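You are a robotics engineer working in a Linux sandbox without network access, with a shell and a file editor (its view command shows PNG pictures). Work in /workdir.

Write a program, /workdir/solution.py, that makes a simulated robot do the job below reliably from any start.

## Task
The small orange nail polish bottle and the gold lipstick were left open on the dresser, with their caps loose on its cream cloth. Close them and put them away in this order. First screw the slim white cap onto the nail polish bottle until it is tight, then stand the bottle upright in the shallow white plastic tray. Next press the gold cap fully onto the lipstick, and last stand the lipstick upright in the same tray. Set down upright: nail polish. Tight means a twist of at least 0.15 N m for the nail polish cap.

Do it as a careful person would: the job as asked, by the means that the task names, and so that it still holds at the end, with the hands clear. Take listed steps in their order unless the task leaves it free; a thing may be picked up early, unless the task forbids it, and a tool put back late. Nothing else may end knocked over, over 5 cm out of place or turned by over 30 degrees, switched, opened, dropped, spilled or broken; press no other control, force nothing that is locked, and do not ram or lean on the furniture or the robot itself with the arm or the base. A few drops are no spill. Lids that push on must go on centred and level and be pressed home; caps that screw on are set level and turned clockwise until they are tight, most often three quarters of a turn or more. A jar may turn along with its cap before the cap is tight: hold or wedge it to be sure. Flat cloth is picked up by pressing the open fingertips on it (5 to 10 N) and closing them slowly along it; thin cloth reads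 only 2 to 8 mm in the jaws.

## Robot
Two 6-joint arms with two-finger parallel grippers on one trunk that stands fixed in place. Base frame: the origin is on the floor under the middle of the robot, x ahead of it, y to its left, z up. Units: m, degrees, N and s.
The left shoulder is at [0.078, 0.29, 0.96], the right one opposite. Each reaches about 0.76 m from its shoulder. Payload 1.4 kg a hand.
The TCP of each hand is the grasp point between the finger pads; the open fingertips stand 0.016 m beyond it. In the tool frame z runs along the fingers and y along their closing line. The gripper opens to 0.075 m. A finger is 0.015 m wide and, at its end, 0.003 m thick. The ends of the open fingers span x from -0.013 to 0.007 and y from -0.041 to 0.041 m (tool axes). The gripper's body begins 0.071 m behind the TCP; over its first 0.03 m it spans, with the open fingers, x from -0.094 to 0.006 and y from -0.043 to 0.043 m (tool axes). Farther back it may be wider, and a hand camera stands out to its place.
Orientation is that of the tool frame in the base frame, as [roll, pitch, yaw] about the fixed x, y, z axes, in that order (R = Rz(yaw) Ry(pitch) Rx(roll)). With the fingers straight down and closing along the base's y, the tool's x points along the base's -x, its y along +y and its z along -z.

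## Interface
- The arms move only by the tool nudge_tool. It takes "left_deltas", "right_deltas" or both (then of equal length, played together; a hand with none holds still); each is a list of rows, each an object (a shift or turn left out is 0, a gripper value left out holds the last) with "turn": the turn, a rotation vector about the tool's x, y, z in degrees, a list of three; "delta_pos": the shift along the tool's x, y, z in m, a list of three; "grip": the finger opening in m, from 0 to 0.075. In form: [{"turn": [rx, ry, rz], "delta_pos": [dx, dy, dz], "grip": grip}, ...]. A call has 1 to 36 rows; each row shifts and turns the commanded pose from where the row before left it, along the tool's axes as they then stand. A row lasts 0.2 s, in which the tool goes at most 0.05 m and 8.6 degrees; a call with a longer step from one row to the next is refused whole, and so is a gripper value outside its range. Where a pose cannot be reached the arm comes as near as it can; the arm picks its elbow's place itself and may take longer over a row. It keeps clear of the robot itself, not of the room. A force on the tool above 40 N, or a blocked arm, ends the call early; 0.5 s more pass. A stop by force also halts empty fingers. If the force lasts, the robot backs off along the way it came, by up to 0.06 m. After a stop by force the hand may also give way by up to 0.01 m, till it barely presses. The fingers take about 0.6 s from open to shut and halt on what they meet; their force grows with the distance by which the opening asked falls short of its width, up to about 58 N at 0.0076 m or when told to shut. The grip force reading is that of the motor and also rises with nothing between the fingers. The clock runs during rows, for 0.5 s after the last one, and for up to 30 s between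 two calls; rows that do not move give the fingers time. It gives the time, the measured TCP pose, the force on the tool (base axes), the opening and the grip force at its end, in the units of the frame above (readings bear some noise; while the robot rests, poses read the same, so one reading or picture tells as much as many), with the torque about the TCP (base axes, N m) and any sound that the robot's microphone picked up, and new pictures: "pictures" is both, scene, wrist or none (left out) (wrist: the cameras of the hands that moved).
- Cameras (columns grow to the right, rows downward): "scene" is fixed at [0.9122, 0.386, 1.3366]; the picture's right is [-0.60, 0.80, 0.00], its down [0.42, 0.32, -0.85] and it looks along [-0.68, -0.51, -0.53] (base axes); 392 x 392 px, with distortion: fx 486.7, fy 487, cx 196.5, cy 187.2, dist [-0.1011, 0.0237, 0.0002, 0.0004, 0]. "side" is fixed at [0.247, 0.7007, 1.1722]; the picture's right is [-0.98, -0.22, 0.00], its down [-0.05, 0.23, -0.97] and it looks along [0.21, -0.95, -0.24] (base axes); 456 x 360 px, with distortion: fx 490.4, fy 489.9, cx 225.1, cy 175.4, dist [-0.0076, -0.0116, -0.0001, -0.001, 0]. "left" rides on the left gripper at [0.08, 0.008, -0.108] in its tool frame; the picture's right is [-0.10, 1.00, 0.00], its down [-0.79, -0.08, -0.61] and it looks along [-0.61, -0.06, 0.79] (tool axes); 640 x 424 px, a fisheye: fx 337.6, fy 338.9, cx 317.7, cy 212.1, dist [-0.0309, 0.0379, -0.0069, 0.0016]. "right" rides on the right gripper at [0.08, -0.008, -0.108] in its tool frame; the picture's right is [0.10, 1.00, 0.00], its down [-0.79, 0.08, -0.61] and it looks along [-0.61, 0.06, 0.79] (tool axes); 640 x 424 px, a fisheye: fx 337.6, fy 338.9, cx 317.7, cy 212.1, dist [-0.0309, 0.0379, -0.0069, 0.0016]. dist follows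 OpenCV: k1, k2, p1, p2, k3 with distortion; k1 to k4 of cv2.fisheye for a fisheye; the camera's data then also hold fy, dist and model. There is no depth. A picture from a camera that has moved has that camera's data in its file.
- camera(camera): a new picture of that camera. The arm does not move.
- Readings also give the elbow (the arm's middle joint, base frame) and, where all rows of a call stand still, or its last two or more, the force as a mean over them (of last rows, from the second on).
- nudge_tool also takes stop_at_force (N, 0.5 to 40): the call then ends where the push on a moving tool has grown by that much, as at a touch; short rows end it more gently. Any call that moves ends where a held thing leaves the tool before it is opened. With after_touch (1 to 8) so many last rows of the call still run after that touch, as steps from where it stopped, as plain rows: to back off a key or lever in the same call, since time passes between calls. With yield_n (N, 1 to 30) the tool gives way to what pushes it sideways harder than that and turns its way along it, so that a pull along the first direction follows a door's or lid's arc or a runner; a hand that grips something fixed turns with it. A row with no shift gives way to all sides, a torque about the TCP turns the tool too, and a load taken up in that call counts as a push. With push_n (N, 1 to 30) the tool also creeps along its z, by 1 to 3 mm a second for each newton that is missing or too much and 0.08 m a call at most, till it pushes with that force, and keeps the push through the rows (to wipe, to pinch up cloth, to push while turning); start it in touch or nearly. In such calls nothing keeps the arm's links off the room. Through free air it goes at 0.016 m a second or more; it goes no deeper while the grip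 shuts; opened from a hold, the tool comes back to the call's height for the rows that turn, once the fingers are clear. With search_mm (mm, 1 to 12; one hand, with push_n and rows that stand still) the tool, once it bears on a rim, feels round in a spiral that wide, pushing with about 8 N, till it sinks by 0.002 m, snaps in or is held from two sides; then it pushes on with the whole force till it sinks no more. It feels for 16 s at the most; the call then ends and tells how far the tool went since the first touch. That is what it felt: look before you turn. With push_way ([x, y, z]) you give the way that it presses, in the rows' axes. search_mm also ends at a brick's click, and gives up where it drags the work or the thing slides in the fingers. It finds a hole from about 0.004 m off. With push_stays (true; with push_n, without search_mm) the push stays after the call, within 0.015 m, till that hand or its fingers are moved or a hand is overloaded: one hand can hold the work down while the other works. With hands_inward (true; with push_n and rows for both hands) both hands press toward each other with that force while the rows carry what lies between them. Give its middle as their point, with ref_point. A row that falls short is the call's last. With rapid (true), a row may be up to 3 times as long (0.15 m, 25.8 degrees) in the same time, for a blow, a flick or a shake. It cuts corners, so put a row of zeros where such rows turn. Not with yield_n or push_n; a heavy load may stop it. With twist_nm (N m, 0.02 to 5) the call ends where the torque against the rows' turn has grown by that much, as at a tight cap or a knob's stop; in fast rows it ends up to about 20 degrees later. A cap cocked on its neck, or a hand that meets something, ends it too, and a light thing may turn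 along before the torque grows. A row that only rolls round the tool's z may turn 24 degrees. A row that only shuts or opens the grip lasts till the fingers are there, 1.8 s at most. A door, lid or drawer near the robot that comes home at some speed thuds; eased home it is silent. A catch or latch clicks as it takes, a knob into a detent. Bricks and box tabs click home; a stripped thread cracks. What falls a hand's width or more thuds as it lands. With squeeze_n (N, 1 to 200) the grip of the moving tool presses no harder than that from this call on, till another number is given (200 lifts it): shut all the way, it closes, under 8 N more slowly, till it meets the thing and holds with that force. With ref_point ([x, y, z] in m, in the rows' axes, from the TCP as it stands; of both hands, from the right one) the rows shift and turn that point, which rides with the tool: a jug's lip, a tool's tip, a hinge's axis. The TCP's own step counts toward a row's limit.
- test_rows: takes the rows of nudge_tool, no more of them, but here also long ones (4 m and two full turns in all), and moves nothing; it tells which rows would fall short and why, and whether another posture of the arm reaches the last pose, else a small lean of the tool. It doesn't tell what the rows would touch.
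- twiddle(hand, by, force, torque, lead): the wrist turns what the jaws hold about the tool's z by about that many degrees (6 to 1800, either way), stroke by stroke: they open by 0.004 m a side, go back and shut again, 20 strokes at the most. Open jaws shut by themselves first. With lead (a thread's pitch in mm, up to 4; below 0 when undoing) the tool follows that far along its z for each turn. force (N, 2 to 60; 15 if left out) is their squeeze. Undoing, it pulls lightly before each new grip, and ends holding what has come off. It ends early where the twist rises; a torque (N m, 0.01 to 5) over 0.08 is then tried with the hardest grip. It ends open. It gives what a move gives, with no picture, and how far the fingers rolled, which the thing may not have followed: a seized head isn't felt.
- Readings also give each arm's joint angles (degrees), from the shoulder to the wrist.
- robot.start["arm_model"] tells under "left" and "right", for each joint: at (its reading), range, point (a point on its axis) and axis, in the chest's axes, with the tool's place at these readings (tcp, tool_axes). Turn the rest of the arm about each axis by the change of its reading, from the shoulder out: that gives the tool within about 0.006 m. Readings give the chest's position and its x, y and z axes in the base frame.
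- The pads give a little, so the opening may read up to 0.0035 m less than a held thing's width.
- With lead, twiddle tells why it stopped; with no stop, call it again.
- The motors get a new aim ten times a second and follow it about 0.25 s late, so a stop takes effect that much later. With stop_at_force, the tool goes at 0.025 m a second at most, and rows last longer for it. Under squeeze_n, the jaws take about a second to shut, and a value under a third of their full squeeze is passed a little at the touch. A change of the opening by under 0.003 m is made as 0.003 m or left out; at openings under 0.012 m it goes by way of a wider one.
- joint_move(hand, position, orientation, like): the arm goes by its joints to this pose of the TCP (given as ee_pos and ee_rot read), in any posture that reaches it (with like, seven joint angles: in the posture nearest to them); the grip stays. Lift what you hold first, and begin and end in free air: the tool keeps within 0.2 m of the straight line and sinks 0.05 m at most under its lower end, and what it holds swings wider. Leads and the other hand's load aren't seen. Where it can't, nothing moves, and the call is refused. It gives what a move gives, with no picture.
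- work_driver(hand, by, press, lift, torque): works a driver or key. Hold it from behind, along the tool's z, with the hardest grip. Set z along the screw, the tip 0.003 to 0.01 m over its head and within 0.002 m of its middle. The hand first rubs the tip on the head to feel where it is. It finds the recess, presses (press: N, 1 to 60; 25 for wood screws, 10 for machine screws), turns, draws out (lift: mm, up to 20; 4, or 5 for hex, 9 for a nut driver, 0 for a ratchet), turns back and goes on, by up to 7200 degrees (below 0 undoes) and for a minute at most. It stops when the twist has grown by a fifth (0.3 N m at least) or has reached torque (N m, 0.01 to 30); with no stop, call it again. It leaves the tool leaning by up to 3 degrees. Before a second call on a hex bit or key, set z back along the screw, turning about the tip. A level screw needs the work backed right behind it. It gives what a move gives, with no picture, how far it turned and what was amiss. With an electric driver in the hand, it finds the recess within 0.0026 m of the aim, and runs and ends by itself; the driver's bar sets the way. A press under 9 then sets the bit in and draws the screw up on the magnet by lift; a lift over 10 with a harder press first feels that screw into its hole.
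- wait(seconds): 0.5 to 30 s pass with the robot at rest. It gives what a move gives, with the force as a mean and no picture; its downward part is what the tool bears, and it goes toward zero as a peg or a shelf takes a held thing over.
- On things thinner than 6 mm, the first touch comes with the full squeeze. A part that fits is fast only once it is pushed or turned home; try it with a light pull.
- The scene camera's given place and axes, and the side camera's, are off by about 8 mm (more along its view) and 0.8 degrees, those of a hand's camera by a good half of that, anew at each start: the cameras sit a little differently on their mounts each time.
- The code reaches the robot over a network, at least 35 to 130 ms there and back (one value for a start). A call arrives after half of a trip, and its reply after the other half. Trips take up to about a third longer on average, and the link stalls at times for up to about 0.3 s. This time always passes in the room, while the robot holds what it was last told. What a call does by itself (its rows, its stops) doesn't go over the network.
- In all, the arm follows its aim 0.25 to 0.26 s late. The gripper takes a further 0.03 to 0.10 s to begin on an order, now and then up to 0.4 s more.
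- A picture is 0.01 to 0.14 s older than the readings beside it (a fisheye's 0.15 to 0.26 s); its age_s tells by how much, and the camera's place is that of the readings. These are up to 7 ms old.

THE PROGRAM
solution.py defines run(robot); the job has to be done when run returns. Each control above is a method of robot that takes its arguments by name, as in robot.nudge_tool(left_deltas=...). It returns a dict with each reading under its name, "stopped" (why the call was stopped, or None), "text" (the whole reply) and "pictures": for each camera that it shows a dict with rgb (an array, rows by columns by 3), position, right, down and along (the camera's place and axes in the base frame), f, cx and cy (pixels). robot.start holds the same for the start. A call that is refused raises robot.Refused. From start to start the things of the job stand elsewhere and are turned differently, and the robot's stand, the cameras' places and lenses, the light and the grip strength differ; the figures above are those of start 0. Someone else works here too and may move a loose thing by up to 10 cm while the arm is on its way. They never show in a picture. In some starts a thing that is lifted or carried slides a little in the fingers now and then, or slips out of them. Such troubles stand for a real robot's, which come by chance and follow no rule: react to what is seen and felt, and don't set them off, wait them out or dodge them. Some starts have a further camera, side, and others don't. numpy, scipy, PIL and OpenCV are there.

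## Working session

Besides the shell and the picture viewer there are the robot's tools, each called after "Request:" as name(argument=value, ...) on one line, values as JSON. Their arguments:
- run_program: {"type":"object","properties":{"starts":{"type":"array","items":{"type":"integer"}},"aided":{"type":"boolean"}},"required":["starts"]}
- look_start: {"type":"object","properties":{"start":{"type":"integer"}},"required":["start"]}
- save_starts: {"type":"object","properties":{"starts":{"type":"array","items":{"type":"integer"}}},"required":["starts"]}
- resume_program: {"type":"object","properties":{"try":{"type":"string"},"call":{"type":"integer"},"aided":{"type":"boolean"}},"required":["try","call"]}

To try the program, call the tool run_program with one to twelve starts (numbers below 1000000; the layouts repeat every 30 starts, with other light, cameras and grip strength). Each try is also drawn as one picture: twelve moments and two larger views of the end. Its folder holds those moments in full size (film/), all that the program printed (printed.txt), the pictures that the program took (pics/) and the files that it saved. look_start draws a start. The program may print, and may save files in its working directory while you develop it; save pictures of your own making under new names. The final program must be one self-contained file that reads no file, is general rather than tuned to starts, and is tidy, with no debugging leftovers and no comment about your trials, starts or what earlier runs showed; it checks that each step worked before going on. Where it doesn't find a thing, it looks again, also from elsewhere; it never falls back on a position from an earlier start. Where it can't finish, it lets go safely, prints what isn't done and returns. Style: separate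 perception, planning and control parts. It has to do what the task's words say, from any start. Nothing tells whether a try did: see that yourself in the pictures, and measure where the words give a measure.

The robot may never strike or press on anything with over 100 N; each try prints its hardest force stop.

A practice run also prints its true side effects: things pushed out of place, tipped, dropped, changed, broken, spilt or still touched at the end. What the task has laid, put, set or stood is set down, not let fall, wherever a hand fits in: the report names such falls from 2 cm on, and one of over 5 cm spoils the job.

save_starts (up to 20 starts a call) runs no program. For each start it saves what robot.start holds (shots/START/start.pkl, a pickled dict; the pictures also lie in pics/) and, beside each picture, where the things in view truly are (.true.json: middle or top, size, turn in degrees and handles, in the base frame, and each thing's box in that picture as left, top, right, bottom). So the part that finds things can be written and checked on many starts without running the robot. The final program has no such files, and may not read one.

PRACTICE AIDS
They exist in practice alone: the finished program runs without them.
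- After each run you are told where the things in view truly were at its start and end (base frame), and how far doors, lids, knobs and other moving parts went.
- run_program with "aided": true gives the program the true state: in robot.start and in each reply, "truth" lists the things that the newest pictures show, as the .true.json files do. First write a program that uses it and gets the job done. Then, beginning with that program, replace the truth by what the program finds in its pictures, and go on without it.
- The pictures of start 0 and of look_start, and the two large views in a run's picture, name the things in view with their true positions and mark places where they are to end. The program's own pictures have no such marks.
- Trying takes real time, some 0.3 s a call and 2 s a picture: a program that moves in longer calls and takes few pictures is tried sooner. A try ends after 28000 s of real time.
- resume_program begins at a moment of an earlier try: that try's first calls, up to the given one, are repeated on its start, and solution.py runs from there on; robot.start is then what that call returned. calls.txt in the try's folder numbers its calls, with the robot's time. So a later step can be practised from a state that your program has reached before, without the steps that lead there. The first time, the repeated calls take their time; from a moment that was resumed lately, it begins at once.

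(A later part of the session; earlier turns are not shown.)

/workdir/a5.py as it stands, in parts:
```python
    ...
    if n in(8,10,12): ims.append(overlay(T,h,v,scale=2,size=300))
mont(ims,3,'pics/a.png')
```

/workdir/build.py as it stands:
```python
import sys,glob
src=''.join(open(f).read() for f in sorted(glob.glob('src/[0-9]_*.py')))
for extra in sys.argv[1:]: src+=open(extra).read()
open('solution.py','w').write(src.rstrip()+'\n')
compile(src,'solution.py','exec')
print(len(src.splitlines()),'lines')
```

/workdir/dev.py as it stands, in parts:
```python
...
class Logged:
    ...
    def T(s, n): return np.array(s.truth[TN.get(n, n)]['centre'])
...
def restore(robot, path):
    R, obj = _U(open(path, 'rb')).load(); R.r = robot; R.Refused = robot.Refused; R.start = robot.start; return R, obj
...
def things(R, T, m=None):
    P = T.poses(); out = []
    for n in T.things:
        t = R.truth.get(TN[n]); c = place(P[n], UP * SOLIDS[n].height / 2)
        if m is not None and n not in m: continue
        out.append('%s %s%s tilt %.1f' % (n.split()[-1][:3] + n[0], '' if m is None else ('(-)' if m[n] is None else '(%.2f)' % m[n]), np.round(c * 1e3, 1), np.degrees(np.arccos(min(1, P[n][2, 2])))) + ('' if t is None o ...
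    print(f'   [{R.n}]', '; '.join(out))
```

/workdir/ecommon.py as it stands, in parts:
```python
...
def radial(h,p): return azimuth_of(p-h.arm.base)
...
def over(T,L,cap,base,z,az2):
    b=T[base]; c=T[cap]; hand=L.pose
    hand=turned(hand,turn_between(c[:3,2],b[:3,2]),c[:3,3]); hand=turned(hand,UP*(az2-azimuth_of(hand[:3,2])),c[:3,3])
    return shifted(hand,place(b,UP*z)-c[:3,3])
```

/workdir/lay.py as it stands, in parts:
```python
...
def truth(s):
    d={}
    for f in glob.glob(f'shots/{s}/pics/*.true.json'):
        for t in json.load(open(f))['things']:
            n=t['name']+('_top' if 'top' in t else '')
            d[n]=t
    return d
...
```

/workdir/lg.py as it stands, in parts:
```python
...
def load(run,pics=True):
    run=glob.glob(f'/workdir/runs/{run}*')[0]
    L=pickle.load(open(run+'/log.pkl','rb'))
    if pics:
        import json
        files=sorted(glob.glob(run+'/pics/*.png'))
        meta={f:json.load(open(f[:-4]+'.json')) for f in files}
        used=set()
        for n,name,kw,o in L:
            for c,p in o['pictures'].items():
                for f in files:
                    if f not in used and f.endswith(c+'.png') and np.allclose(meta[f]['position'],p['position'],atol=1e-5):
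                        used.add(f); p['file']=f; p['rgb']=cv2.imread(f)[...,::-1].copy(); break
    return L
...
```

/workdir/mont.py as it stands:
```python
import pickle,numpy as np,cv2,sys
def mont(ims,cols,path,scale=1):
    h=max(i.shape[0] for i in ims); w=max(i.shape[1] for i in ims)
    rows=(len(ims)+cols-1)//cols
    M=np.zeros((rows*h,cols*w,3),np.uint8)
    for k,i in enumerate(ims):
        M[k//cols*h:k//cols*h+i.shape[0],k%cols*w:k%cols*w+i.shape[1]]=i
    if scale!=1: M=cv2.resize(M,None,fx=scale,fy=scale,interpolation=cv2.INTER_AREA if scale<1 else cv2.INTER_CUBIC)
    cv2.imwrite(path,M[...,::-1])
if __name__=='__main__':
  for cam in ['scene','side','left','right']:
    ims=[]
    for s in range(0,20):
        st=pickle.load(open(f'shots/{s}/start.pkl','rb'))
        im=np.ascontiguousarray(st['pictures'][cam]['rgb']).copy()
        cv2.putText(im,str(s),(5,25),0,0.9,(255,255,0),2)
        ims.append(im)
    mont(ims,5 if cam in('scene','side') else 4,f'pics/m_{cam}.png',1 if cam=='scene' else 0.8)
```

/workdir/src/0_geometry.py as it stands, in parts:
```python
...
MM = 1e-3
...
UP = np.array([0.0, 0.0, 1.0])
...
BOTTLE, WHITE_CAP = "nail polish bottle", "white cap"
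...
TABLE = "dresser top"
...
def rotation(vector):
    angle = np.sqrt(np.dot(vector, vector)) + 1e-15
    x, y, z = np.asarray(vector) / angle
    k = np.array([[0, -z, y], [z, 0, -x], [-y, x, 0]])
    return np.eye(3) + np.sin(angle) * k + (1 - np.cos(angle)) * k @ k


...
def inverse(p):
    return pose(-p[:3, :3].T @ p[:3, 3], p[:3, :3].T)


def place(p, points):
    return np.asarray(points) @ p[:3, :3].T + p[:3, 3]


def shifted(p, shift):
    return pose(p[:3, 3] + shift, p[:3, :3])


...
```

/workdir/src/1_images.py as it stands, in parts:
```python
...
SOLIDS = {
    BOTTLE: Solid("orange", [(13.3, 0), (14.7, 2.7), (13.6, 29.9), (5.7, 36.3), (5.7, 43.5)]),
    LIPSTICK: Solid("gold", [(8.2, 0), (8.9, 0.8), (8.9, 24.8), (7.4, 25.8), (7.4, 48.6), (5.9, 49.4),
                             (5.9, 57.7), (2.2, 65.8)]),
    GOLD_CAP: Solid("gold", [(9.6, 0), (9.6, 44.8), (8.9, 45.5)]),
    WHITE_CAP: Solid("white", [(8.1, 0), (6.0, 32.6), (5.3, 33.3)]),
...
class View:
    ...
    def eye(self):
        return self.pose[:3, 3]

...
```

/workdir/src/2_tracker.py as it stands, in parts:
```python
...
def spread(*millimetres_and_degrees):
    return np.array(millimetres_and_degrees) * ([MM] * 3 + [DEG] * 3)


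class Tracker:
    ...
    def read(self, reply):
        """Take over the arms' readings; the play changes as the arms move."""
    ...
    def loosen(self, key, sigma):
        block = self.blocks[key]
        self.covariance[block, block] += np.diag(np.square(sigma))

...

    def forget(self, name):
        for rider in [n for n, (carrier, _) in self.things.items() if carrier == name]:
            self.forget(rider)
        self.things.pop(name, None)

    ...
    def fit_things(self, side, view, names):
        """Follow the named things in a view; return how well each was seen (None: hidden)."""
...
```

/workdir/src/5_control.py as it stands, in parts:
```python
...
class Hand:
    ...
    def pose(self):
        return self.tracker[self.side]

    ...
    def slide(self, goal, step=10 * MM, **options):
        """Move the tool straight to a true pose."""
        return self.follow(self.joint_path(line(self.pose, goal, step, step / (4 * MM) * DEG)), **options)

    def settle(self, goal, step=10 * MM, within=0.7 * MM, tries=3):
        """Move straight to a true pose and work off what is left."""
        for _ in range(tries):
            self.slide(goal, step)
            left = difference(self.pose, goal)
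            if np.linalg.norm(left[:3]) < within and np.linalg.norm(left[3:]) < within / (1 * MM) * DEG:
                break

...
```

Request:
run_program(starts=[0], aided=true)

```text
start 0: the program ran to its end; ended at 120 s after 96 calls; force stops 0; side effects: nail polish/cap tipped; nail polish is still touched; picture: runs/009_start0/film.png
truly, at the start (base frame, m): nail polish middle [0.498, 0.042, 0.824], turned 34.0 degrees; pod tray top [0.376, -0.111, 0.806], turned -146.0 degrees; lipstick middle [0.57, -0.04, 0.835], turned -131.0 degrees; pod tray middle [0.376, -0.111, 0.819], turned -146.0 degrees; music box winding key middle [0.403, -0.202, 0.842], turned to -0.0 degrees (shut 0.0, open 360.0); music box swan middle [0.474, -0.236, 0.915], turned to 0.1 degrees (shut 0.0, open 360.0); music box middle [0.476, -0.238, 0.835], turned -117.0 degrees; nail polish cap middle [0.604, 0.122, 0.818], turned -47.0 degrees; lipstick cap middle [0.672, 0.049, 0.824], turned -47.0 degrees; silk flower basket middle [0.598, -0.247, 0.961], turned -47.0 degrees
truly, at the end (base frame, m): nail polish middle [0.368, -0.112, 0.87], turned 11.0 degrees; pod tray top [0.376, -0.111, 0.806], turned -146.0 degrees; lipstick middle [0.57, -0.04, 0.835], turned -131.0 degrees; pod tray middle [0.376, -0.111, 0.819], turned -146.0 degrees; music box winding key middle [0.403, -0.202, 0.842], turned to -0.0 degrees (shut 0.0, open 360.0); music box swan middle [0.474, -0.236, 0.915], turned to 0.1 degrees (shut 0.0, open 360.0); music box middle [0.476, -0.238, 0.835], turned -117.0 degrees; nail polish cap middle [0.549, 0.028, 0.809], turned -160.0 degrees; dresser top right drawer middle [0.554, -0.045, 0.623], slid to 0.0 (shut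 0.0, open 0.349); silk flower basket middle [0.598, -0.247, 0.961], turned -47.0 degrees; lipstick cap middle [0.672, 0.049, 0.824], turned -47.0 degrees; dresser lamp knob middle [0.719, -0.055, 0.82], turned to 0.0 degrees (shut 0.0, open 90.0); lace runner middle [0.742, 0.015, 0.801], turned -47.0 degrees; dresser lamp middle [0.765, -0.104, 1.031], turned -137.0 degrees
truly, parts that move: music box winding key turns from 0 (shut) to 360 (open) degrees: -0 at the start, -0 to -0 on the way, -0 at the end; music box swan turns from 0 (shut) to 360 (open) degrees: 0.1 at the start, 0.1 to 0.1 on the way, 0.1 at the end; dresser lamp knob turns from 0 (shut) to 90 (open) degrees: 0 at the start, 0 to 0 on the way, 0 at the end; dresser top right drawer slides from 0 (shut) to 349 (open) mm: 0 at the start, 0 to 0 on the way, 0 at the end; dresser top left drawer slides from 0 (shut) to 349 (open) mm: 0 at the start, 0 to 0 on the way, 0 at the end
os: [0.3699, -0.1242, 0.9109]
right_ee_rot: [179.3, -4.5, -148.2]
right_ft_force: [-3.6, -2.5, -0.2]
right_mean force: [-4.08, -2.48, -0.73]
right_torque: [0.06, -0.02, -0.01]
right_width: 0.0
right_grip_force: 33.4
right_joint angles: [29.6, 34.4, 0.0, 76.4, 73.8, 89.5, -2.2]
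right_elbow: [0.2071, -0.2159, 1.1781]
chest position: [-0.0001, 0.0002, 0.9601]
chest axes: [[1.0, 0.0, 0.0], [0.0, 1.0, 0.0], [0.0, 0.0, 1.0]]
fingers rolled: 0.0
strokes: 0
stopped: the jaws are shut, and hold nothing
[93] r twiddled t117.3 p[ 375.3 -112.7  914.8]  F[-3.6, -2.5, -0.2] T[0.06, -0.02, -0.01] w0.0 g33.4 the jaws are shut, and hold nothing
   [94] botn (0.41)[ 376.4 -110.1  871.5] tilt 1.4 d[8.4 1.9 1.5]/1; capw (0.00)[ 375.4 -111.3  902.2] tilt 1.4 d[-173.6 -139.3   93.2]/94
{'name': 'nail polish', 'centre': [0.368, -0.112, 0.87], 'size': [0.031, 0.029, 0.044], 'yaw': 11.0, 'tilt': 1, 'foot_top_z': [0.847, 0.892], 'n': 94} {'name': 'nail polish cap', 'centre': [0.549, 0.028, 0.809], 'size': [0.016, 0.016, 0.034], 'yaw': -160.0, 'tilt': 94, 'foot_top_z': [0.798, 0.82], 'n': 94}
t: 119.7
left_ee_pos: [0.3635, -0.1104, 0.8678]
left_ee_rot: [-152.7, 85.0, 145.3]
left_ft_force: [-0.3, 0.2, -4.1]
left_mean force: [-0.53, 0.38, -3.61]
left_torque: [-0.09, 0.0, 0.0]
left_width: 0.0281
left_grip_force: 28.3
left_joint angles: [49.3, 38.9, 0.0, 133.6, -77.9, 77.2, 1.3]
left_elbow: [0.1811, 0.159, 1.1649]
right_ee_pos: [0.3699, -0.1242, 0.9109]
right_ee_rot: [179.3, -4.5, -148.2]
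right_ft_force: [-4.0, -3.0, -1.8]
right_mean force: [-4.24, -2.03, -0.81]
right_torque: [0.02, -0.02, -0.03]
right_width: 0.0
right_grip_force: 33.8
right_joint angles: [29.6, 34.4, 0.0, 76.4, 73.8, 89.5, -2.2]
right_elbow: [0.2071, -0.2159, 1.1781]
chest position: [-0.0001, 0.0002, 0.9601]
chest axes: [[1.0, 0.0, 0.0], [0.0, 1.0, 0.0], [0.0, 0.0, 1.0]]
fingers rolled: 0.0
strokes: 0
stopped: the jaws are shut, and hold nothing
[95] r twiddled t119.7 p[ 375.3 -112.7  914.9]  F[-4.0, -3.0, -1.8] T[0.02, -0.02, -0.03] w0.0 g33.8 the jaws are shut, and hold nothing
   [96] botn (0.41)[ 376.4 -110.1  871.5] tilt 1.4 d[8.4 1.9 1.5]/1; capw (0.00)[ 375.3 -111.3  902.2] tilt 1.4 d[-173.7 -139.3   93.2]/94
{'name': 'nail polish', 'centre': [0.368, -0.112, 0.87], 'size': [0.031, 0.029, 0.044], 'yaw': 11.0, 'tilt': 1, 'foot_top_z': [0.847, 0.892], 'n': 96} {'name': 'nail polish cap', 'centre': [0.549, 0.028, 0.809], 'size': [0.016, 0.016, 0.034], 'yaw': -160.0, 'tilt': 94, 'foot_top_z': [0.798, 0.82], 'n': 96}
```

```bash
cd /workdir && sed -n '/checkpoint seen/,/checkpoint ready/p' runs/009_start0/printed.txt | sed 's/; lipl.*capg[^;]*;/;/; s/  */ /g' | cut -c1-170
```

```text
== checkpoint seen call 12
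[15] l pre t27.2 p[590.9 131.1 872.7] F[-1.2, 0.6, 2.2] T[0.03, 0.01, -0.04] w0.04 g0.1 
 [16] botn (0.83)[503.5 41.3 819.7] tilt 0.0 d[ 5.5 -0.7 -4.3]/0; capw (0.31)[609.3 123.6 814.6] tilt 0.0 d[ 5.3 1.6 -3.4]/0
[18] l pre2 t30.7 p[593.6 128.4 839.7] err [ 0.22 -0.31 0.14] [ 0.02 -0.08 0.16] F[-2.9, 0.7, 1.8] T[0.05, 0.05, -0.02] w0.04 g0.1 
 [19] botn (0.87)[503.6 41.3 819.7] tilt 0.0 d[ 5.6 -0.7 -4.3]/0; capw (0.23)[609.3 123.5 814.6] tilt 0.0 d[ 5.3 1.5 -3.4]/0
[22] l at t35.5 p[607.5 124.7 819.2] err [-1.76 1.19 -1.72] [0.12 0.32 0.02] F[1.2, -0.7, 1.4] T[0.02, 0.01, 0.04] w0.04 g0.1 
 [23] botn (-)[503.6 41.4 819.7] tilt 0.0 d[ 5.6 -0.6 -4.3]/0; capw (0.19)[609.2 123.6 814.5] tilt 0.0 d[ 5.2 1.6 -3.5]/0
[25] l at t38.2 p[609.3 124.1 820.6] err [ 0.14 0.47 -0.28] [-0.02 0.01 0.26] F[-4.1, 0.7, 1.2] T[-0.02, -0.05, -0.04] w0.04 g0.1 
 [26] botn (-)[503.6 41.5 819.7] tilt 0.0 d[ 5.6 -0.5 -4.3]/0; capw (0.17)[609.2 123.7 814.5] tilt 0.0 d[ 5.2 1.7 -3.5]/0
[27] l closed t41.3 p[610.7 124.2 820.6] F[-7.5, 2.2, 0.6] T[0.0, -0.08, 0.07] w0.0138 g17.0 
 [28] capw (0.28)[609.3 124.6 814.9] tilt 0.7 d[ 4.3 2.6 -4.1]/1
[29] l up t44.0 p[609.8 125.7 878.3] err [-0.94 1.48 -2.3 ] [ 0.04 0.19 -0.02] F[0.1, -0.3, -1.8] T[-0.01, -0.08, -0.01] w0.0138 g17.1 
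 [30] botn (-)[503.4 41.6 819.3] tilt 0.0 d[ 5.4 -0.4 -4.7]/0; capw (0.37)[608.1 125.6 871.1] tilt 0.9 d[ 4.1 2.6 -3.9]/1
[31] l over t48.3 p[504.9 40.8 875.1] err [-0.02 0.08 -0.21] [0.22 0.13 0.08] F[3.7, -2.0, -0.7] T[0.02, 0.08, -0.01] w0.0138 g17.6 
 [32] botn (0.85)[502.2 41.8 820.2] tilt 0.0 d[ 4.2 -0.2 -3.8]/0; capw (0.23)[504.3 43.8 869. ] tilt 0.1 d[ 4.3 0.8 -3. ]/1
 [33] botn (0.96)[502.4 41.9 820.3] tilt 0.0 d[ 4.4 -0.1 -3.7]/0; capw (0.07)[504.5 43.8 869.1] tilt 0.1 d[ 4.5 0.8 -2.9]/1
[36] l over t52.7 p[503.7 39.9 869.4] err [-0.3 -1.02 2.05] [ 0.02 -0.12 -0.05] F[-1.7, 2.0, -1.7] T[0.02, -0.05, -0.01] w0.0138 g16.9 
 [37] botn (0.88)[502.4 42. 820.5] tilt 0.0 d[ 4.4 -0. -3.5]/0; capw (0.37)[502.5 40.4 863.7] tilt 0.2 d[ 4.5 0.4 -2.3]/1
 [38] botn (0.97)[502.5 42. 820.6] tilt 0.0 d[ 4.5 -0. -3.4]/0; capw (0.02)[502.6 40.4 863.7] tilt 0.2 d[ 4.6 0.4 -3.3]/1
[41] l over t57.1 p[503.4 41.1 866.7] err [-0.66 0.1 -1.05] [-0.06 0.15 0.09] F[-0.1, -0.7, 2.2] T[0.02, 0.03, 0.03] w0.0138 g16.9 
 [42] botn (0.89)[502.6 42.2 820.7] tilt 0.1 d[ 4.6 0.2 -3.3]/0; capw (0.32)[501.8 41. 861.4] tilt 0.3 d[ 4.8 1. -2.6]/1
 [43] botn (0.96)[502.7 42.2 820.7] tilt 0.1 d[ 4.7 0.2 -3.3]/0; capw (0.16)[501.8 40.9 861.4] tilt 0.3 d[ 4.8 0.9 -2.6]/1
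== checkpoint over call 43
[44] l down t59.1 p[507.4 39.2 866.2] err [ 3.06 -1.9 7.41] [-0.71 -1.16 0.01] F[0.0, -0.6, 3.1] T[0.05, 0.05, 0.04] w0.0138 g17.3 
 [45] botn (0.87)[502.9 42.2 820.7] tilt 0.1 d[ 2.9 1.2 -4.3]/4; capw (0.37)[505.4 40. 859.7] tilt 1.5 d[ 4.4 1. -4.3]/1
[46] l open t60.6 p[503.4 40.9 857.1] F[0.2, -0.4, 1.6] T[0.0, 0.01, -0.01] w0.0604 g0.1 
 [47] botn (0.09)[502.9 42.2 820.7] tilt 0.1 d[ 4.9 8.2 -3.3]/0; capw (0.05)[501.9 41.9 851.4] tilt 0.3 d[-46.1 7.9 42.4]/95
 [49] botn (0.48)[502.8 42.1 820.9] tilt 0.1 d[ 4.8 8.1 -3.1]/0; capw (0.07)[501.8 41.8 851.5] tilt 0.3 d[-44.2 8.8 42.5]/94
== checkpoint capped call 49
[50] l level t67.3 p[483.1 89.7 845.7] err [-0.25 1.53 2.64] [-0.07 -0.16 0.03] F[-3.8, 0.5, 1.0] T[0.02, -0.06, 0.04] w0.0604 g0.0 
 [51] botn (0.18)[502.8 42.1 820.9] tilt 0.1 d[ 4.8 8.1 -3.1]/0; capw (0.05)[501.8 41.8 851.5] tilt 0.3 d[-44.2 8.8 42.5]/94
 [52] botn (0.88)[502.8 42.1 821. ] tilt 0.1 d[ 4.8 8.1 -3. ]/0; capw (0.07)[501.9 41.8 851.6] tilt 0.3 d[-44.1 8.8 42.6]/94
[54] l level t71.0 p[489.2 75. 816.2] err [0.03 0.68 2.98] [-0.09 -0.01 0.02] F[3.2, -1.1, -4.2] T[-0.01, -0.05, -0.05] w0.0604 g0.1 
 [55] botn (0.03)[502.8 42.1 821. ] tilt 0.1 d[ 4.8 8.1 -3. ]/0; capw (0.01)[501.9 41.8 851.6] tilt 0.3 d[-44.1 8.8 42.6]/94
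 [56] botn (0.82)[502.8 42.1 821. ] tilt 0.1 d[ 4.8 8.1 -3. ]/0; capw (0.07)[501.8 41.8 851.6] tilt 0.3 d[-44.2 8.8 42.6]/94
[59] l level t76.1 p[502. 41.8 811.9] err [-0.83 -0.26 -1.31] [0.23 0.26 0.01] F[-3.0, 0.5, 2.5] T[-0.01, -0.01, 0.05] w0.0604 g0.1 
 [60] botn (0.01)[502.8 42.1 821. ] tilt 0.1 d[ 4.8 8.1 -3. ]/0; capw (0.00)[501.9 41.8 851.6] tilt 0.3 d[-47.1 13.8 42.6]/94
 [61] botn (0.49)[502.8 42.1 821. ] tilt 0.1 d[ 4.8 8.1 -3. ]/0; capw (0.08)[501.8 41.8 851.6] tilt 0.3 d[-47.2 13.8 42.6]/94
[62] l closed t79.1 p[502.4 41.3 814.1] F[-0.2, -0.7, 0.0] T[-0.03, -0.12, 0.01] w0.0282 g29.1 
 [63] botn (0.02)[502.8 42.1 821. ] tilt 0.1 d[ 1.8 8.1 -3. ]/0; capw (0.00)[501.8 41.8 851.6] tilt 0.3 d[-47.2 13.8 42.6]/94
 [64] botn (0.61)[507.1 37.4 823.1] tilt 0.2 d[ 6.1 3.4 -0.9]/0; capw (0.13)[506. 36.9 853.7] tilt 0.4 d[-43. 8.9 44.7]/94
== checkpoint held call 64
[65] l up t82.0 p[504.4 38.3 867.9] F[2.5, -0.3, -3.4] T[-0.02, -0.08, -0.04] w0.0282 g28.8 
 [66] botn (0.26)[505.6 37.5 874.7] tilt 0.7 d[5.6 2.5 0.7]/0; capw (0.07)[504.9 37. 905.4] tilt 0.3 d[-44.1 9. 96.4]/94
[67] r goto t86.7 p[ 332.9 -150.7 996.1] err [ 2.95 -0.71 1.13] [ 0.51 -0.46 -0.03] F[0.5, 0.5, -1.1] T[0.02, -0.05, 0.01] w0.075 g0.0 
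[70] l air t93.7 p[ 370.2 -109.9 866.8] F[-1.0, 0.5, -3.5] T[-0.11, 0.02, -0.02] w0.0282 g28.7 
 [71] botn (0.05)[ 371.4 -110.5 873.6] tilt 0.3 d[3.4 1.5 3.6]/1; capw (0.08)[ 370.5 -111.1 904.3] tilt 0.3 d[-178.5 -139.1 95.3]/94
 [72] botn (0.51)[ 372. -113.5 871.8] tilt 1.0 d[ 4. -1.5 1.8]/1; capw (0.07)[ 371.2 -114.4 902.5] tilt 0.8 d[-177.8 -142.4 93.5]/94
[76] r above t100.8 p[ 368.5 -115.8 940.4] err [-2.69 -0.8 -2.46] [-0.07 0.66 -0.13] F[1.5, 0.8, 0.8] T[0.03, 0.05, 0.02] w0.04 g0.1 
 [77] botn (0.48)[ 376. -110.4 871.5] tilt 1.5 d[8. 1.6 1.5]/1; capw (0.01)[ 375.4 -111.5 902.1] tilt 1.2 d[-173.6 -139.5 93.1]/94
 [78] botn (0.03)[ 376. -110.4 871.5] tilt 1.5 d[8. 1.6 1.5]/1; capw (0.08)[ 375.4 -111.5 902.1] tilt 1.2 d[-173.6 -139.5 93.1]/94
[81] r at t105.8 p[ 374.6 -111.6 914.3] err [-0.83 0.09 -0.13] [-0.04 0.12 0.08] F[0.6, 0.1, -2.0] T[-0.01, -0.01, 0.0] w0.04 g0.1 
 [82] botn (0.41)[ 376.6 -110.5 871.5] tilt 2.0 d[8.6 1.5 1.5]/1; capw (0.05)[ 376.1 -111.9 902.1] tilt 1.8 d[-172.9 -139.9 93.1]/94
 [83] botn (0.03)[ 376.6 -110.5 871.5] tilt 2.0 d[8.6 1.5 1.5]/1; capw (0.12)[ 376.1 -111.9 902.2] tilt 1.8 d[-172.9 -139.9 93.2]/94
[86] r at t110.0 p[ 375.3 -111.9 914.8] err [-0.84 0.34 0.3 ] [-0.17 0.16 0.12] F[-2.0, -0.6, 0.2] T[0.0, 0.01, -0.02] w0.04 g0.1 
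 [87] botn (0.42)[ 376.3 -109.9 871.5] tilt 1.4 d[8.3 2.1 1.5]/1; capw (0.07)[ 375.4 -111.1 902.1] tilt 1.3 d[-173.6 -139.1 93.1]/94
 [88] botn (0.03)[ 376.3 -109.9 871.5] tilt 1.4 d[8.3 2.1 1.5]/1; capw (0.18)[ 375.4 -111.1 902.2] tilt 1.3 d[-173.6 -139.1 93.2]/94
== checkpoint ready call 90
```

```bash
cd /workdir && cat > sh.py <<'E'
# usage: sh.py run cols scale crop calls...
from lg import *
from mont import mont
L=load(sys.argv[1]); cols=int(sys.argv[2]); sc=float(sys.argv[3]); crop=sys.argv[4]; ims=[]
by={l[0]:l for l in L}
for n in sys.argv[5:]:
    for c,p in by[int(n)][3]['pictures'].items():
        im=p['rgb']
        if c in('left','right'):
            im=im[::-1,::-1]
            if crop!='-': x0,y0,x1,y1=map(int,crop.split(',')); im=im[y0:y1,x0:x1]
        im=cv2.resize(np.ascontiguousarray(im),None,fx=sc,fy=sc,interpolation=cv2.INTER_CUBIC if sc>=1 else cv2.INTER_AREA)
        cv2.putText(im,f'{n} {c}',(3,14),0,0.5,(255,255,0),1); ims.append(im)
mont(ims,cols,'pics/a.png')
E
python3 sh.py 009 4 1.1 170,100,470,400 42 43 45 49 55 60 63 64 71 72 77 87; cp pics/a.png pics/b.png; python3 sh.py 009 2 1.3 - 89 90
```

```text
(no output)
```

View /workdir/pics/b.png

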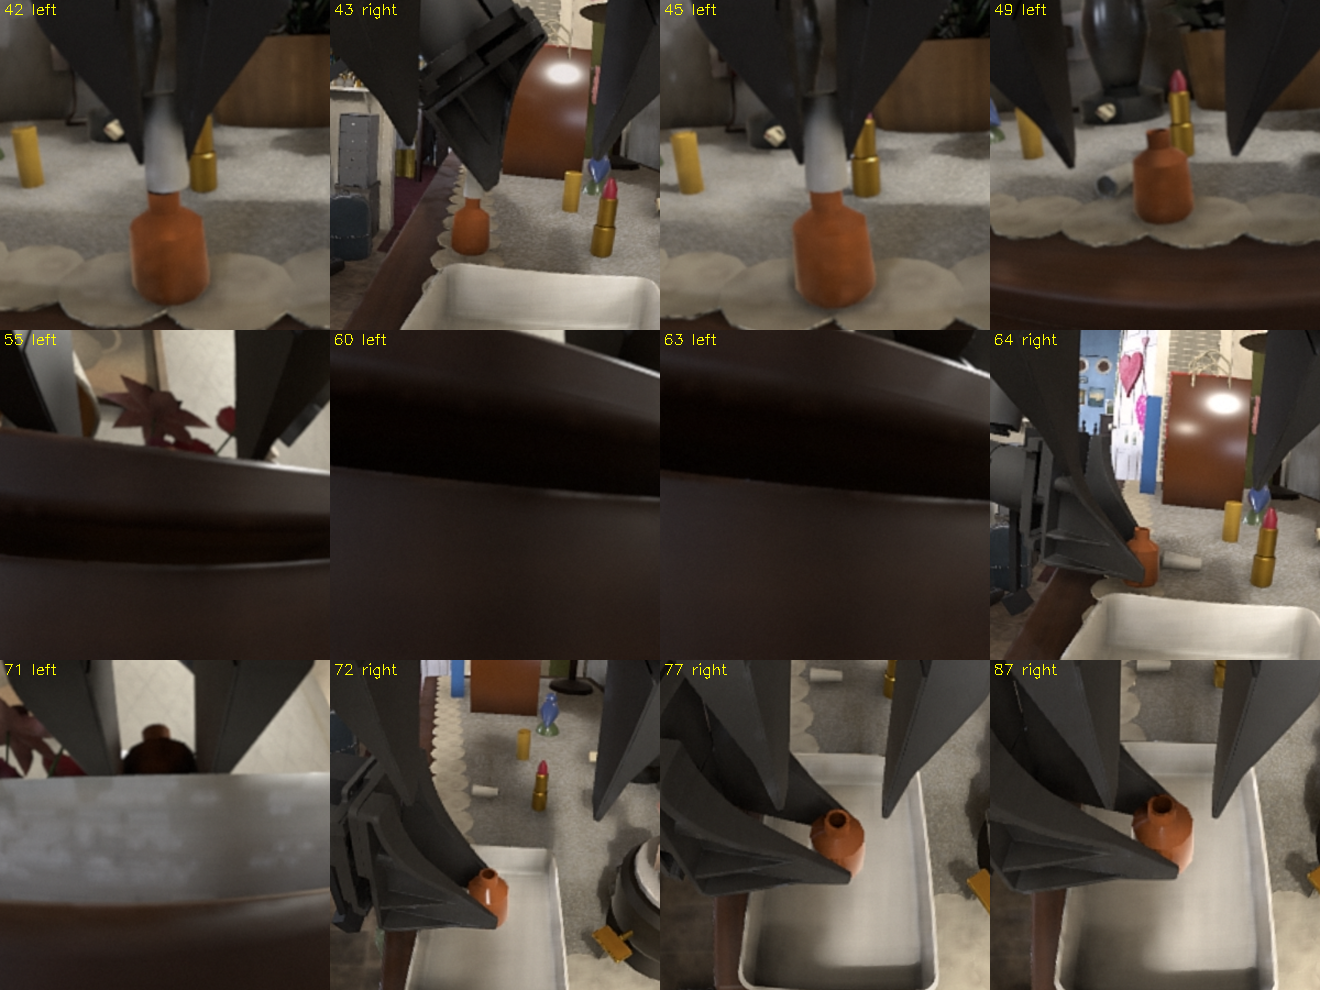

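View /workdir/pics/a.png

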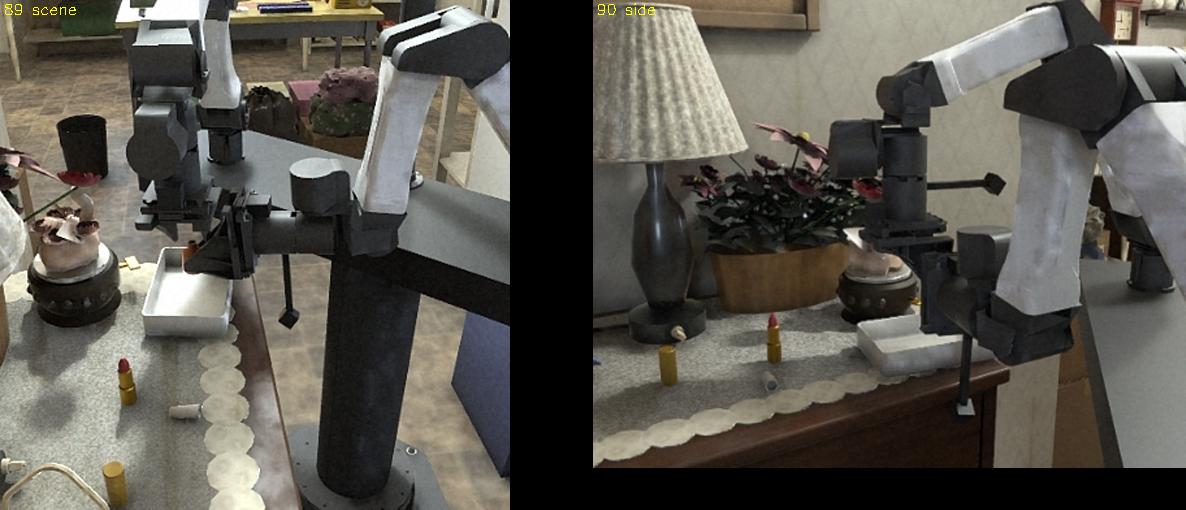

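```bash
cd /workdir && python3 - <<'E'
s=open('src/2_tracker.py').read()
a=s.index('    def forget')
s=s[:a]+'''    def hand_over(self, name, carrier, sigma):
        """Note that a thing now rides on another carrier, and may have moved by about sigma."""
        block, slopes, where = self.blocks[name], self.slopes(), self[name]
        twists = (slopes[name] - slopes[carrier]).T
        change = np.eye(len(self.state))
        change[block] = np.c_[(twists[:, :3] + np.cross(twists[:, 3:], where[:3, 3])) @ where[:3, :3],
                              twists[:, 3:] @ where[:3, :3]].T
        self.covariance = change @ self.covariance @ change.T
        self.things[name], self.state[block] = (carrier, inverse(self[carrier]) @ where), 0
        self.loosen(name, sigma)

    def seat(self, name, carrier, height, sigma):
        """Note that a thing has come to rest upright on a carrier, at this height on it."""
        self.hand_over(name, carrier, sigma)
        self.things[name] = carrier, pose([*self.things[name][1][:2, 3], height])
        known = np.arange(len(self.state))[self.blocks[name]][2:]
        self.covariance[known] = self.covariance[:, known] = 0
        self.covariance[known, known] = np.square(self.STANDING[2:])

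    def pinch(self, name, side):
        """Note that a hand has shut on a thing, whose axis is thus midway between the pads."""
        self.hand_over(name, side, spread(0.5, 0.5, 0.3, 1.5, 1.5, 0.1))
        block, seat = self.blocks[name], self.things[name][1]
        closing = seat[1, :3]
        self.covariance[block, block] += np.kron(np.diag([(5 * MM) ** 2, 0]), np.outer(closing, closing))
        points = np.outer([0.25, 0.75], UP * SOLIDS[name].height)
        rows = np.zeros((2, len(self.state)))
        rows[:, block] = np.c_[[closing, closing], np.cross(points, closing)]
        gain = self.covariance @ rows.T @ np.linalg.inv(rows @ self.covariance @ rows.T + np.eye(2) * (0.3 * MM) ** 2)
        self.state -= gain @ place(seat, points)[:, 1]
        self.covariance -= gain @ rows @ self.covariance

'''+s[a:]
open('src/2_tracker.py','w').write(s)
E
cat > e4.py <<'E'
def experiment(robot):
    global R
    R,(T,L,Rt,fr)=restore(robot,'/workdir/runs/009_start0/ck_over.pkl'); two=[BOTTLE,WHITE_CAP]
    az2=radial(L,T[BOTTLE][:3,3]); H=SOLIDS[BOTTLE].height; rng=np.random.default_rng(1)
    A=rotation(UP*az2)
    def rel():
        b=T[BOTTLE]; return A.T@(T[WHITE_CAP][:3,3]-place(b,UP*H))*1e3
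    def look():
        for h in(L,Rt): T.fit_things(h.side,h.look(),two)
    for i in range(30):
        off=A@np.r_[rng.normal(size=2)*0.6*MM,0]
        L.settle(shifted(over(T,L,WHITE_CAP,BOTTLE,H+0.0025,az2),off),within=1.0*MM)
        r0=rel(); b0=T[BOTTLE][:3,3]
        L.slide(shifted(L.pose,-UP*(r0[2]+3)*MM),10*MM,learn=False); r1=rel()
        T.loosen(BOTTLE,spread(1,1,0.3,1.5,1.5,0)); look(); r2=rel()
        print(i,'before',r0,'after',r1,'seen',r2,'bottle moved',A.T@(T[BOTTLE][:3,3]-b0)*1e3,'tilt %.1f'%np.degrees(np.arccos(T[BOTTLE][2,2])),R.truth['nail polish']['tilt'],R.truth['nail polish cap']['centre'][2],R.truth['nail polish cap']['tilt'])
        L.slide(shifted(L.pose,UP*(5-r2[2])*MM),10*MM,learn=False); T.seat(BOTTLE,TABLE,0,spread(1,1,0,0,0,0)); look()
E
python3 build.py dev.py ecommon.py e4.py
```

```text
893 lines
```

Request:
resume_program(try="009_start0", call=43, aided=true)

```text
start 0: the program ran to its end; ended at 239 s after 242 calls; force stops 0; side effects: nail polish/cap is still touched; picture: runs/010_start0/film.png
truly, at the start (base frame, m): nail polish middle [0.498, 0.042, 0.824], turned 34.0 degrees; pod tray top [0.376, -0.111, 0.806], turned -146.0 degrees; lipstick middle [0.57, -0.04, 0.835], turned -131.0 degrees; pod tray middle [0.376, -0.111, 0.819], turned -146.0 degrees; music box winding key middle [0.403, -0.202, 0.842], turned to -0.0 degrees (shut 0.0, open 360.0); music box swan middle [0.474, -0.236, 0.915], turned to 0.1 degrees (shut 0.0, open 360.0); music box middle [0.476, -0.238, 0.835], turned -117.0 degrees; nail polish cap middle [0.604, 0.122, 0.818], turned -47.0 degrees; lipstick cap middle [0.672, 0.049, 0.824], turned -47.0 degrees; silk flower basket middle [0.598,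 -0.247, 0.961], turned -47.0 degrees
truly, at the end (base frame, m): nail polish middle [0.459, 0.057, 0.838], turned 35.0 degrees; pod tray top [0.376, -0.111, 0.806], turned -146.0 degrees; lipstick middle [0.57, -0.04, 0.835], turned -131.0 degrees; nail polish cap middle [0.46, 0.056, 0.872], turned -61.0 degrees; pod tray middle [0.376, -0.111, 0.819], turned -146.0 degrees; music box winding key middle [0.403, -0.202, 0.842], turned to -0.0 degrees (shut 0.0, open 360.0); music box swan middle [0.474, -0.236, 0.915], turned to 0.1 degrees (shut 0.0, open 360.0); music box middle [0.476, -0.238, 0.835], turned -117.0 degrees; lipstick cap middle [0.672, 0.049, 0.824], turned -47.0 degrees; dresser lamp knob middle [0.719, -0.055, 0.82], turned to 0.0 degrees (shut 0.0, open 90.0); dresser top right drawer middle [0.554, -0.045, 0.623], slid to 0.0 (shut 0.0, open 0.349); lace runner middle [0.742, 0.015, 0.801], turned -47.0 degrees; silk flower basket middle [0.598, -0.247, 0.961], turned -47.0 degrees; china bird middle [0.794, 0.072, 0.835], turned 23.0 degrees; gift bag middle [0.843, 0.203, 0.933], turned -59.0 degrees; dresser lamp middle [0.765, -0.104, 1.031], turned -137.0 degrees
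truly, parts that move: music box winding key turns from 0 (shut) to 360 (open) degrees: -0 at the start, -0 to -0 on the way, -0 at the end; music box swan turns from 0 (shut) to 360 (open) degrees: 0.1 at the start, 0.1 to 0.1 on the way, 0.1 at the end; dresser lamp knob turns from 0 (shut) to 90 (open) degrees: 0 at the start, 0 to 0 on the way, 0 at the end; dresser top right drawer slides from 0 (shut) to 349 (open) mm: 0 at the start, 0 to 0 on the way, 0 at the end; dresser top left drawer slides from 0 (shut) to 349 (open) mm: 0 at the start, 0 to 0 on the way, 0 at the end
16 -0.    2.63] after [ 0.65 -0.28 -3.29] seen [ 1.52 -0.01 -3.7 ] bottle moved [-1.16 -0.12  0.51] tilt 1.2 4 0.861 4
12 before [-1.76 -1.69  1.85] after [-2.29 -2.06 -2.44] seen [ 1.33 -0.01 -3.44] bottle moved [-3.57 -1.03  0.83] tilt 0.8 4 0.861 4
13 before [ 1.26 -2.03  5.11] after [ 1.07 -2.44 -5.06] seen [ 1.41  0.13 -3.81] bottle moved [-0.82 -2.87 -0.14] tilt 1.6 4 0.86 4
14 before [ 0.89 -0.24  2.09] after [ 1.88 -0.2  -4.22] seen [ 0.8  -0.03 -3.59] bottle moved [ 0.99 -0.28  0.27] tilt 1.7 4 0.861 4
15 before [ 0.87 -0.41  1.81] after [-0.38 -1.07 -6.04] seen [ 1.66  0.1  -3.84] bottle moved [-1.26 -1.72 -0.24] tilt 1.5 4 0.86 4
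16 before [-0.88  0.41  2.58] after [-1.65  0.18 -4.86] seen [ 1.87  0.01 -3.79] bottle moved [-3.1  -0.68 -0.12] tilt 0.5 4 0.86 4
17 before [-0.18  0.06  1.45] after [-0.21  0.21 -3.06] seen [ 1.51 -0.04 -3.72] bottle moved [-1.56  0.09  0.53] tilt 0.3 3 0.861 3
18 before [ 0.39 -0.99  3.2 ] after [ 1.37 -1.15 -3.56] seen [ 0.99  0.04 -3.81] bottle moved [-0.46 -0.99  0.4 ] tilt 1.2 3 0.861 3
19 before [0.52 0.11 2.74] after [-1.77 -0.39 -5.2 ] seen [ 1.91 -0.05 -3.88] bottle moved [-3.49 -0.89 -0.18] tilt 0.5 4 0.86 4
20 before [ 0.83 -0.84  3.38] after [ 0.58 -0.73 -1.79] seen [ 0.62 -0.08 -3.73] bottle moved [-0.67  0.39  1.39] tilt 1.5 2 0.864 2
21 before [-0.07 -0.62  1.76] after [ 0.06 -0.95 -3.17] seen [ 1.26 -0.13 -3.94] bottle moved [-1.36 -0.27  0.83] tilt 1.1 3 0.863 3
22 before [-2.17 -0.01 -0.45] after [-3.12  0.06 -4.58] seen [ 1.82 -0.21 -3.89] bottle moved [-3.52 -0.11  0.18] tilt 0.3 3 0.862 3
23 before [-0.51 -0.19  3.16] after [-2.   -0.17 -5.  ] seen [ 1.93 -0.16 -3.89] bottle moved [-2.81 -0.55 -0.13] tilt 0.4 3 0.862 3
24 before [0.02 0.04 1.39] after [-0.69  0.02 -2.98] seen [ 1.16 -0.18 -3.7 ] bottle moved [-1.59 -0.42  0.52] tilt 1.0 3 0.863 3
25 before [ 0.49 -0.63  2.38] after [ 0.18 -0.96 -3.7 ] seen [ 1.36 -0.13 -3.86] bottle moved [-0.24 -0.15  0.81] tilt 0.5 3 0.864 3
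26 before [ 0.35 -0.2   1.59] after [ 0.05  0.47 -2.65] seen [ 1.35 -0.35 -3.72] bottle moved [-0.83  0.6   0.85] tilt 1.0 4 0.864 4
27 before [ 1.49 -0.73  2.5 ] after [ 0.82 -1.68 -3.43] seen [ 1.05 -0.1  -3.78] bottle moved [-0.99 -1.75  0.34] tilt 1.3 3 0.863 3
28 before [ 0.63 -0.8   2.29] after [ 1.81 -0.58 -2.21] seen [ 0.65 -0.17 -3.72] bottle moved [1.04 0.27 1.13] tilt 1.4 3 0.866 3
29 before [-0.38 -0.1   3.03] after [-0.56 -0.94 -2.73] seen [ 0.84  0.   -3.7 ] bottle moved [-1.43 -0.08  0.97] tilt 1.0 3 0.865 3
```

```bash
cd /workdir && head -12 runs/010_start0/printed.txt; python3 - <<'E'
from lg import *
L=load('010',False)
for n,name,kw,o in L[40:75]:
    t={x['name']:x for x in o.get('truth') or []}
    if name=='camera' and kw['camera']=='left': print(n,[(t[k]['centre'],t[k]['tilt'],t[k]['yaw']) for k in('nail polish','nail polish cap') if k in t])
    elif name!='camera': print(n,o['left_ee_pos'],o['left_ft_force'],[l for l in o['text'].split('\n') if 'sound' in l or 'hear' in l])
E
```

```text
0 before [0.22 1.15 3.04] after [1.39 0.82 0.49] seen [1.55 0.55 0.71] bottle moved [-0.3  -0.26 -0.15] tilt 0.5 0 0.862 1
1 before [-1.41 -1.03  0.44] after [ 0.36 -1.05 -0.2 ] seen [1.42 0.94 0.61] bottle moved [-0.74 -1.01  0.16] tilt 0.2 0 0.862 1
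2 before [-0.03  0.21  1.76] after [ 1.64 -0.18 -0.19] seen [ 2.16 -0.43  0.48] bottle moved [-0.33  0.01  0.01] tilt 0.5 0 0.862 2
3 before [-0.5   0.27  1.57] after [ 0.91 -0.16 -0.08] seen [ 1.21 -0.64  0.61] bottle moved [-0.26  0.11 -0.14] tilt 0.5 0 0.862 2
4 before [-0.09  0.55  2.04] after [-2.45  1.01 -4.06] seen [ 0.87 -0.12 -3.69] bottle moved [-2.87  0.97  0.27] tilt 0.6 3 0.858 3
5 before [-0.77  0.16  1.51] after [ 0.2  -0.65 -3.24] seen [ 0.51 -0.   -3.54] bottle moved [-1.41  0.14  0.4 ] tilt 1.7 4 0.859 4
6 before [-0.46  0.04  2.09] after [-3.25  0.48 -4.07] seen [ 1.08 -0.03 -3.28] bottle moved [-3.55 -0.27 -0.27] tilt 0.2 4 0.859 4
7 before [-1.99  0.26  2.57] after [-4.03 -1.09 -5.  ] seen [ 2.6  -0.22 -3.77] bottle moved [-4.95 -0.79 -0.39] tilt 1.8 4 0.859 4
8 before [ 0.09 -0.14  2.5 ] after [-0.34 -0.96 -4.59] seen [ 2.07  0.01 -3.98] bottle moved [-2.07 -1.22  0.01] tilt 1.2 4 0.859 4
9 before [-0.56 -0.26  1.76] after [ 0.18 -1.29 -2.51] seen [ 0.97 -0.13 -3.39] bottle moved [-0.84 -0.    1.03] tilt 1.4 4 0.862 4
10 before [-0.99 -0.92  1.69] after [-0.24 -1.59 -3.12] seen [ 1.6  -0.05 -3.45] bottle moved [-0.92 -0.27  0.96] tilt 1.4 4 0.862 4
11 before [ 0.16 -0.    2.63] after [ 0.65 -0.28 -3.29] seen [ 1.52 -0.01 -3.7 ] bottle moved [-1.16 -0.12  0.51] tilt 1.2 4 0.861 4
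40 [0.5, 0.0355, 0.8745] [2.8, -2.3, -2.0] []
41 [0.4989, 0.0361, 0.8708] [-0.1, -0.7, 2.2] []
42 [([0.498, 0.042, 0.824], 0, 34.0), ([0.497, 0.04, 0.864], 1, -61.0)]
44 [0.5008, 0.0378, 0.8719] [-5.4, 2.3, -1.4] []
45 [0.5006, 0.0361, 0.8723] [1.3, -1.3, 0.8] []
46 [0.5007, 0.0382, 0.8714] [1.3, -1.1, 0.4] []
47 [0.5014, 0.0374, 0.8688] [-0.1, -0.4, 2.2] []
48 [([0.498, 0.042, 0.824], 0, 34.0), ([0.5, 0.041, 0.862], 1, -61.0)]
50 [0.5006, 0.0383, 0.8705] [-0.6, 0.0, -2.4] []
51 [([0.498, 0.042, 0.824], 0, 34.0), ([0.499, 0.042, 0.863], 1, -61.0)]
53 [0.502, 0.0357, 0.8743] [-4.2, 3.1, 0.7] []
54 [0.4992, 0.0369, 0.8704] [-0.3, 1.3, 1.1] []
55 [0.4987, 0.0367, 0.8693] [-4.4, 2.3, 0.6] []
56 [0.5, 0.0359, 0.8686] [0.3, 1.4, 2.0] []
57 [([0.498, 0.042, 0.824], 0, 34.0), ([0.499, 0.042, 0.862], 1, -61.0)]
59 [0.4982, 0.0355, 0.8705] [0.1, 0.3, -2.7] []
60 [([0.498, 0.042, 0.824], 0, 34.0), ([0.497, 0.042, 0.863], 2, -61.0)]
62 [0.5005, 0.0347, 0.8701] [-5.1, 3.7, 0.1] []
63 [0.4995, 0.0353, 0.8706] [2.7, -2.3, -1.2] []
64 [0.5006, 0.0342, 0.8686] [0.3, -0.2, 2.9] []
65 [([0.498, 0.042, 0.824], 0, 34.0), ([0.5, 0.04, 0.862], 2, -61.0)]
67 [0.4996, 0.0347, 0.8699] [1.9, -0.2, -2.0] []
68 [([0.498, 0.042, 0.824], 0, 34.0), ([0.499, 0.041, 0.862], 2, -61.0)]
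70 [0.4993, 0.0357, 0.8704] [-1.8, 1.5, -0.7] []
71 [0.5002, 0.0347, 0.8687] [-0.2, 0.0, 1.5] []
72 [([0.498, 0.042, 0.824], 0, 34.0), ([0.499, 0.04, 0.862], 2, -61.0)]
74 [0.4984, 0.0357, 0.8708] [-0.1, 1.0, -3.0] []
```

```bash
cd /workdir && python3 sh.py 010 4 4.5 265,240,335,340 49 52 58 61; cp pics/a.png pics/b.png;  python3 sh.py 009 2 6 235,215,335,305 49 51; python3 - <<'E'
import cv2,numpy as np
a=cv2.imread('/workdir/pics/a.png'); b=cv2.imread('/workdir/pics/b.png')
w=max(a.shape[1],b.shape[1]); pad=lambda i: np.pad(i,((0,0),(0,w-i.shape[1]),(0,0)))
cv2.imwrite('/workdir/pics/a.png',np.vstack([pad(b),pad(a)]))
E
```

```text
(no output)
```

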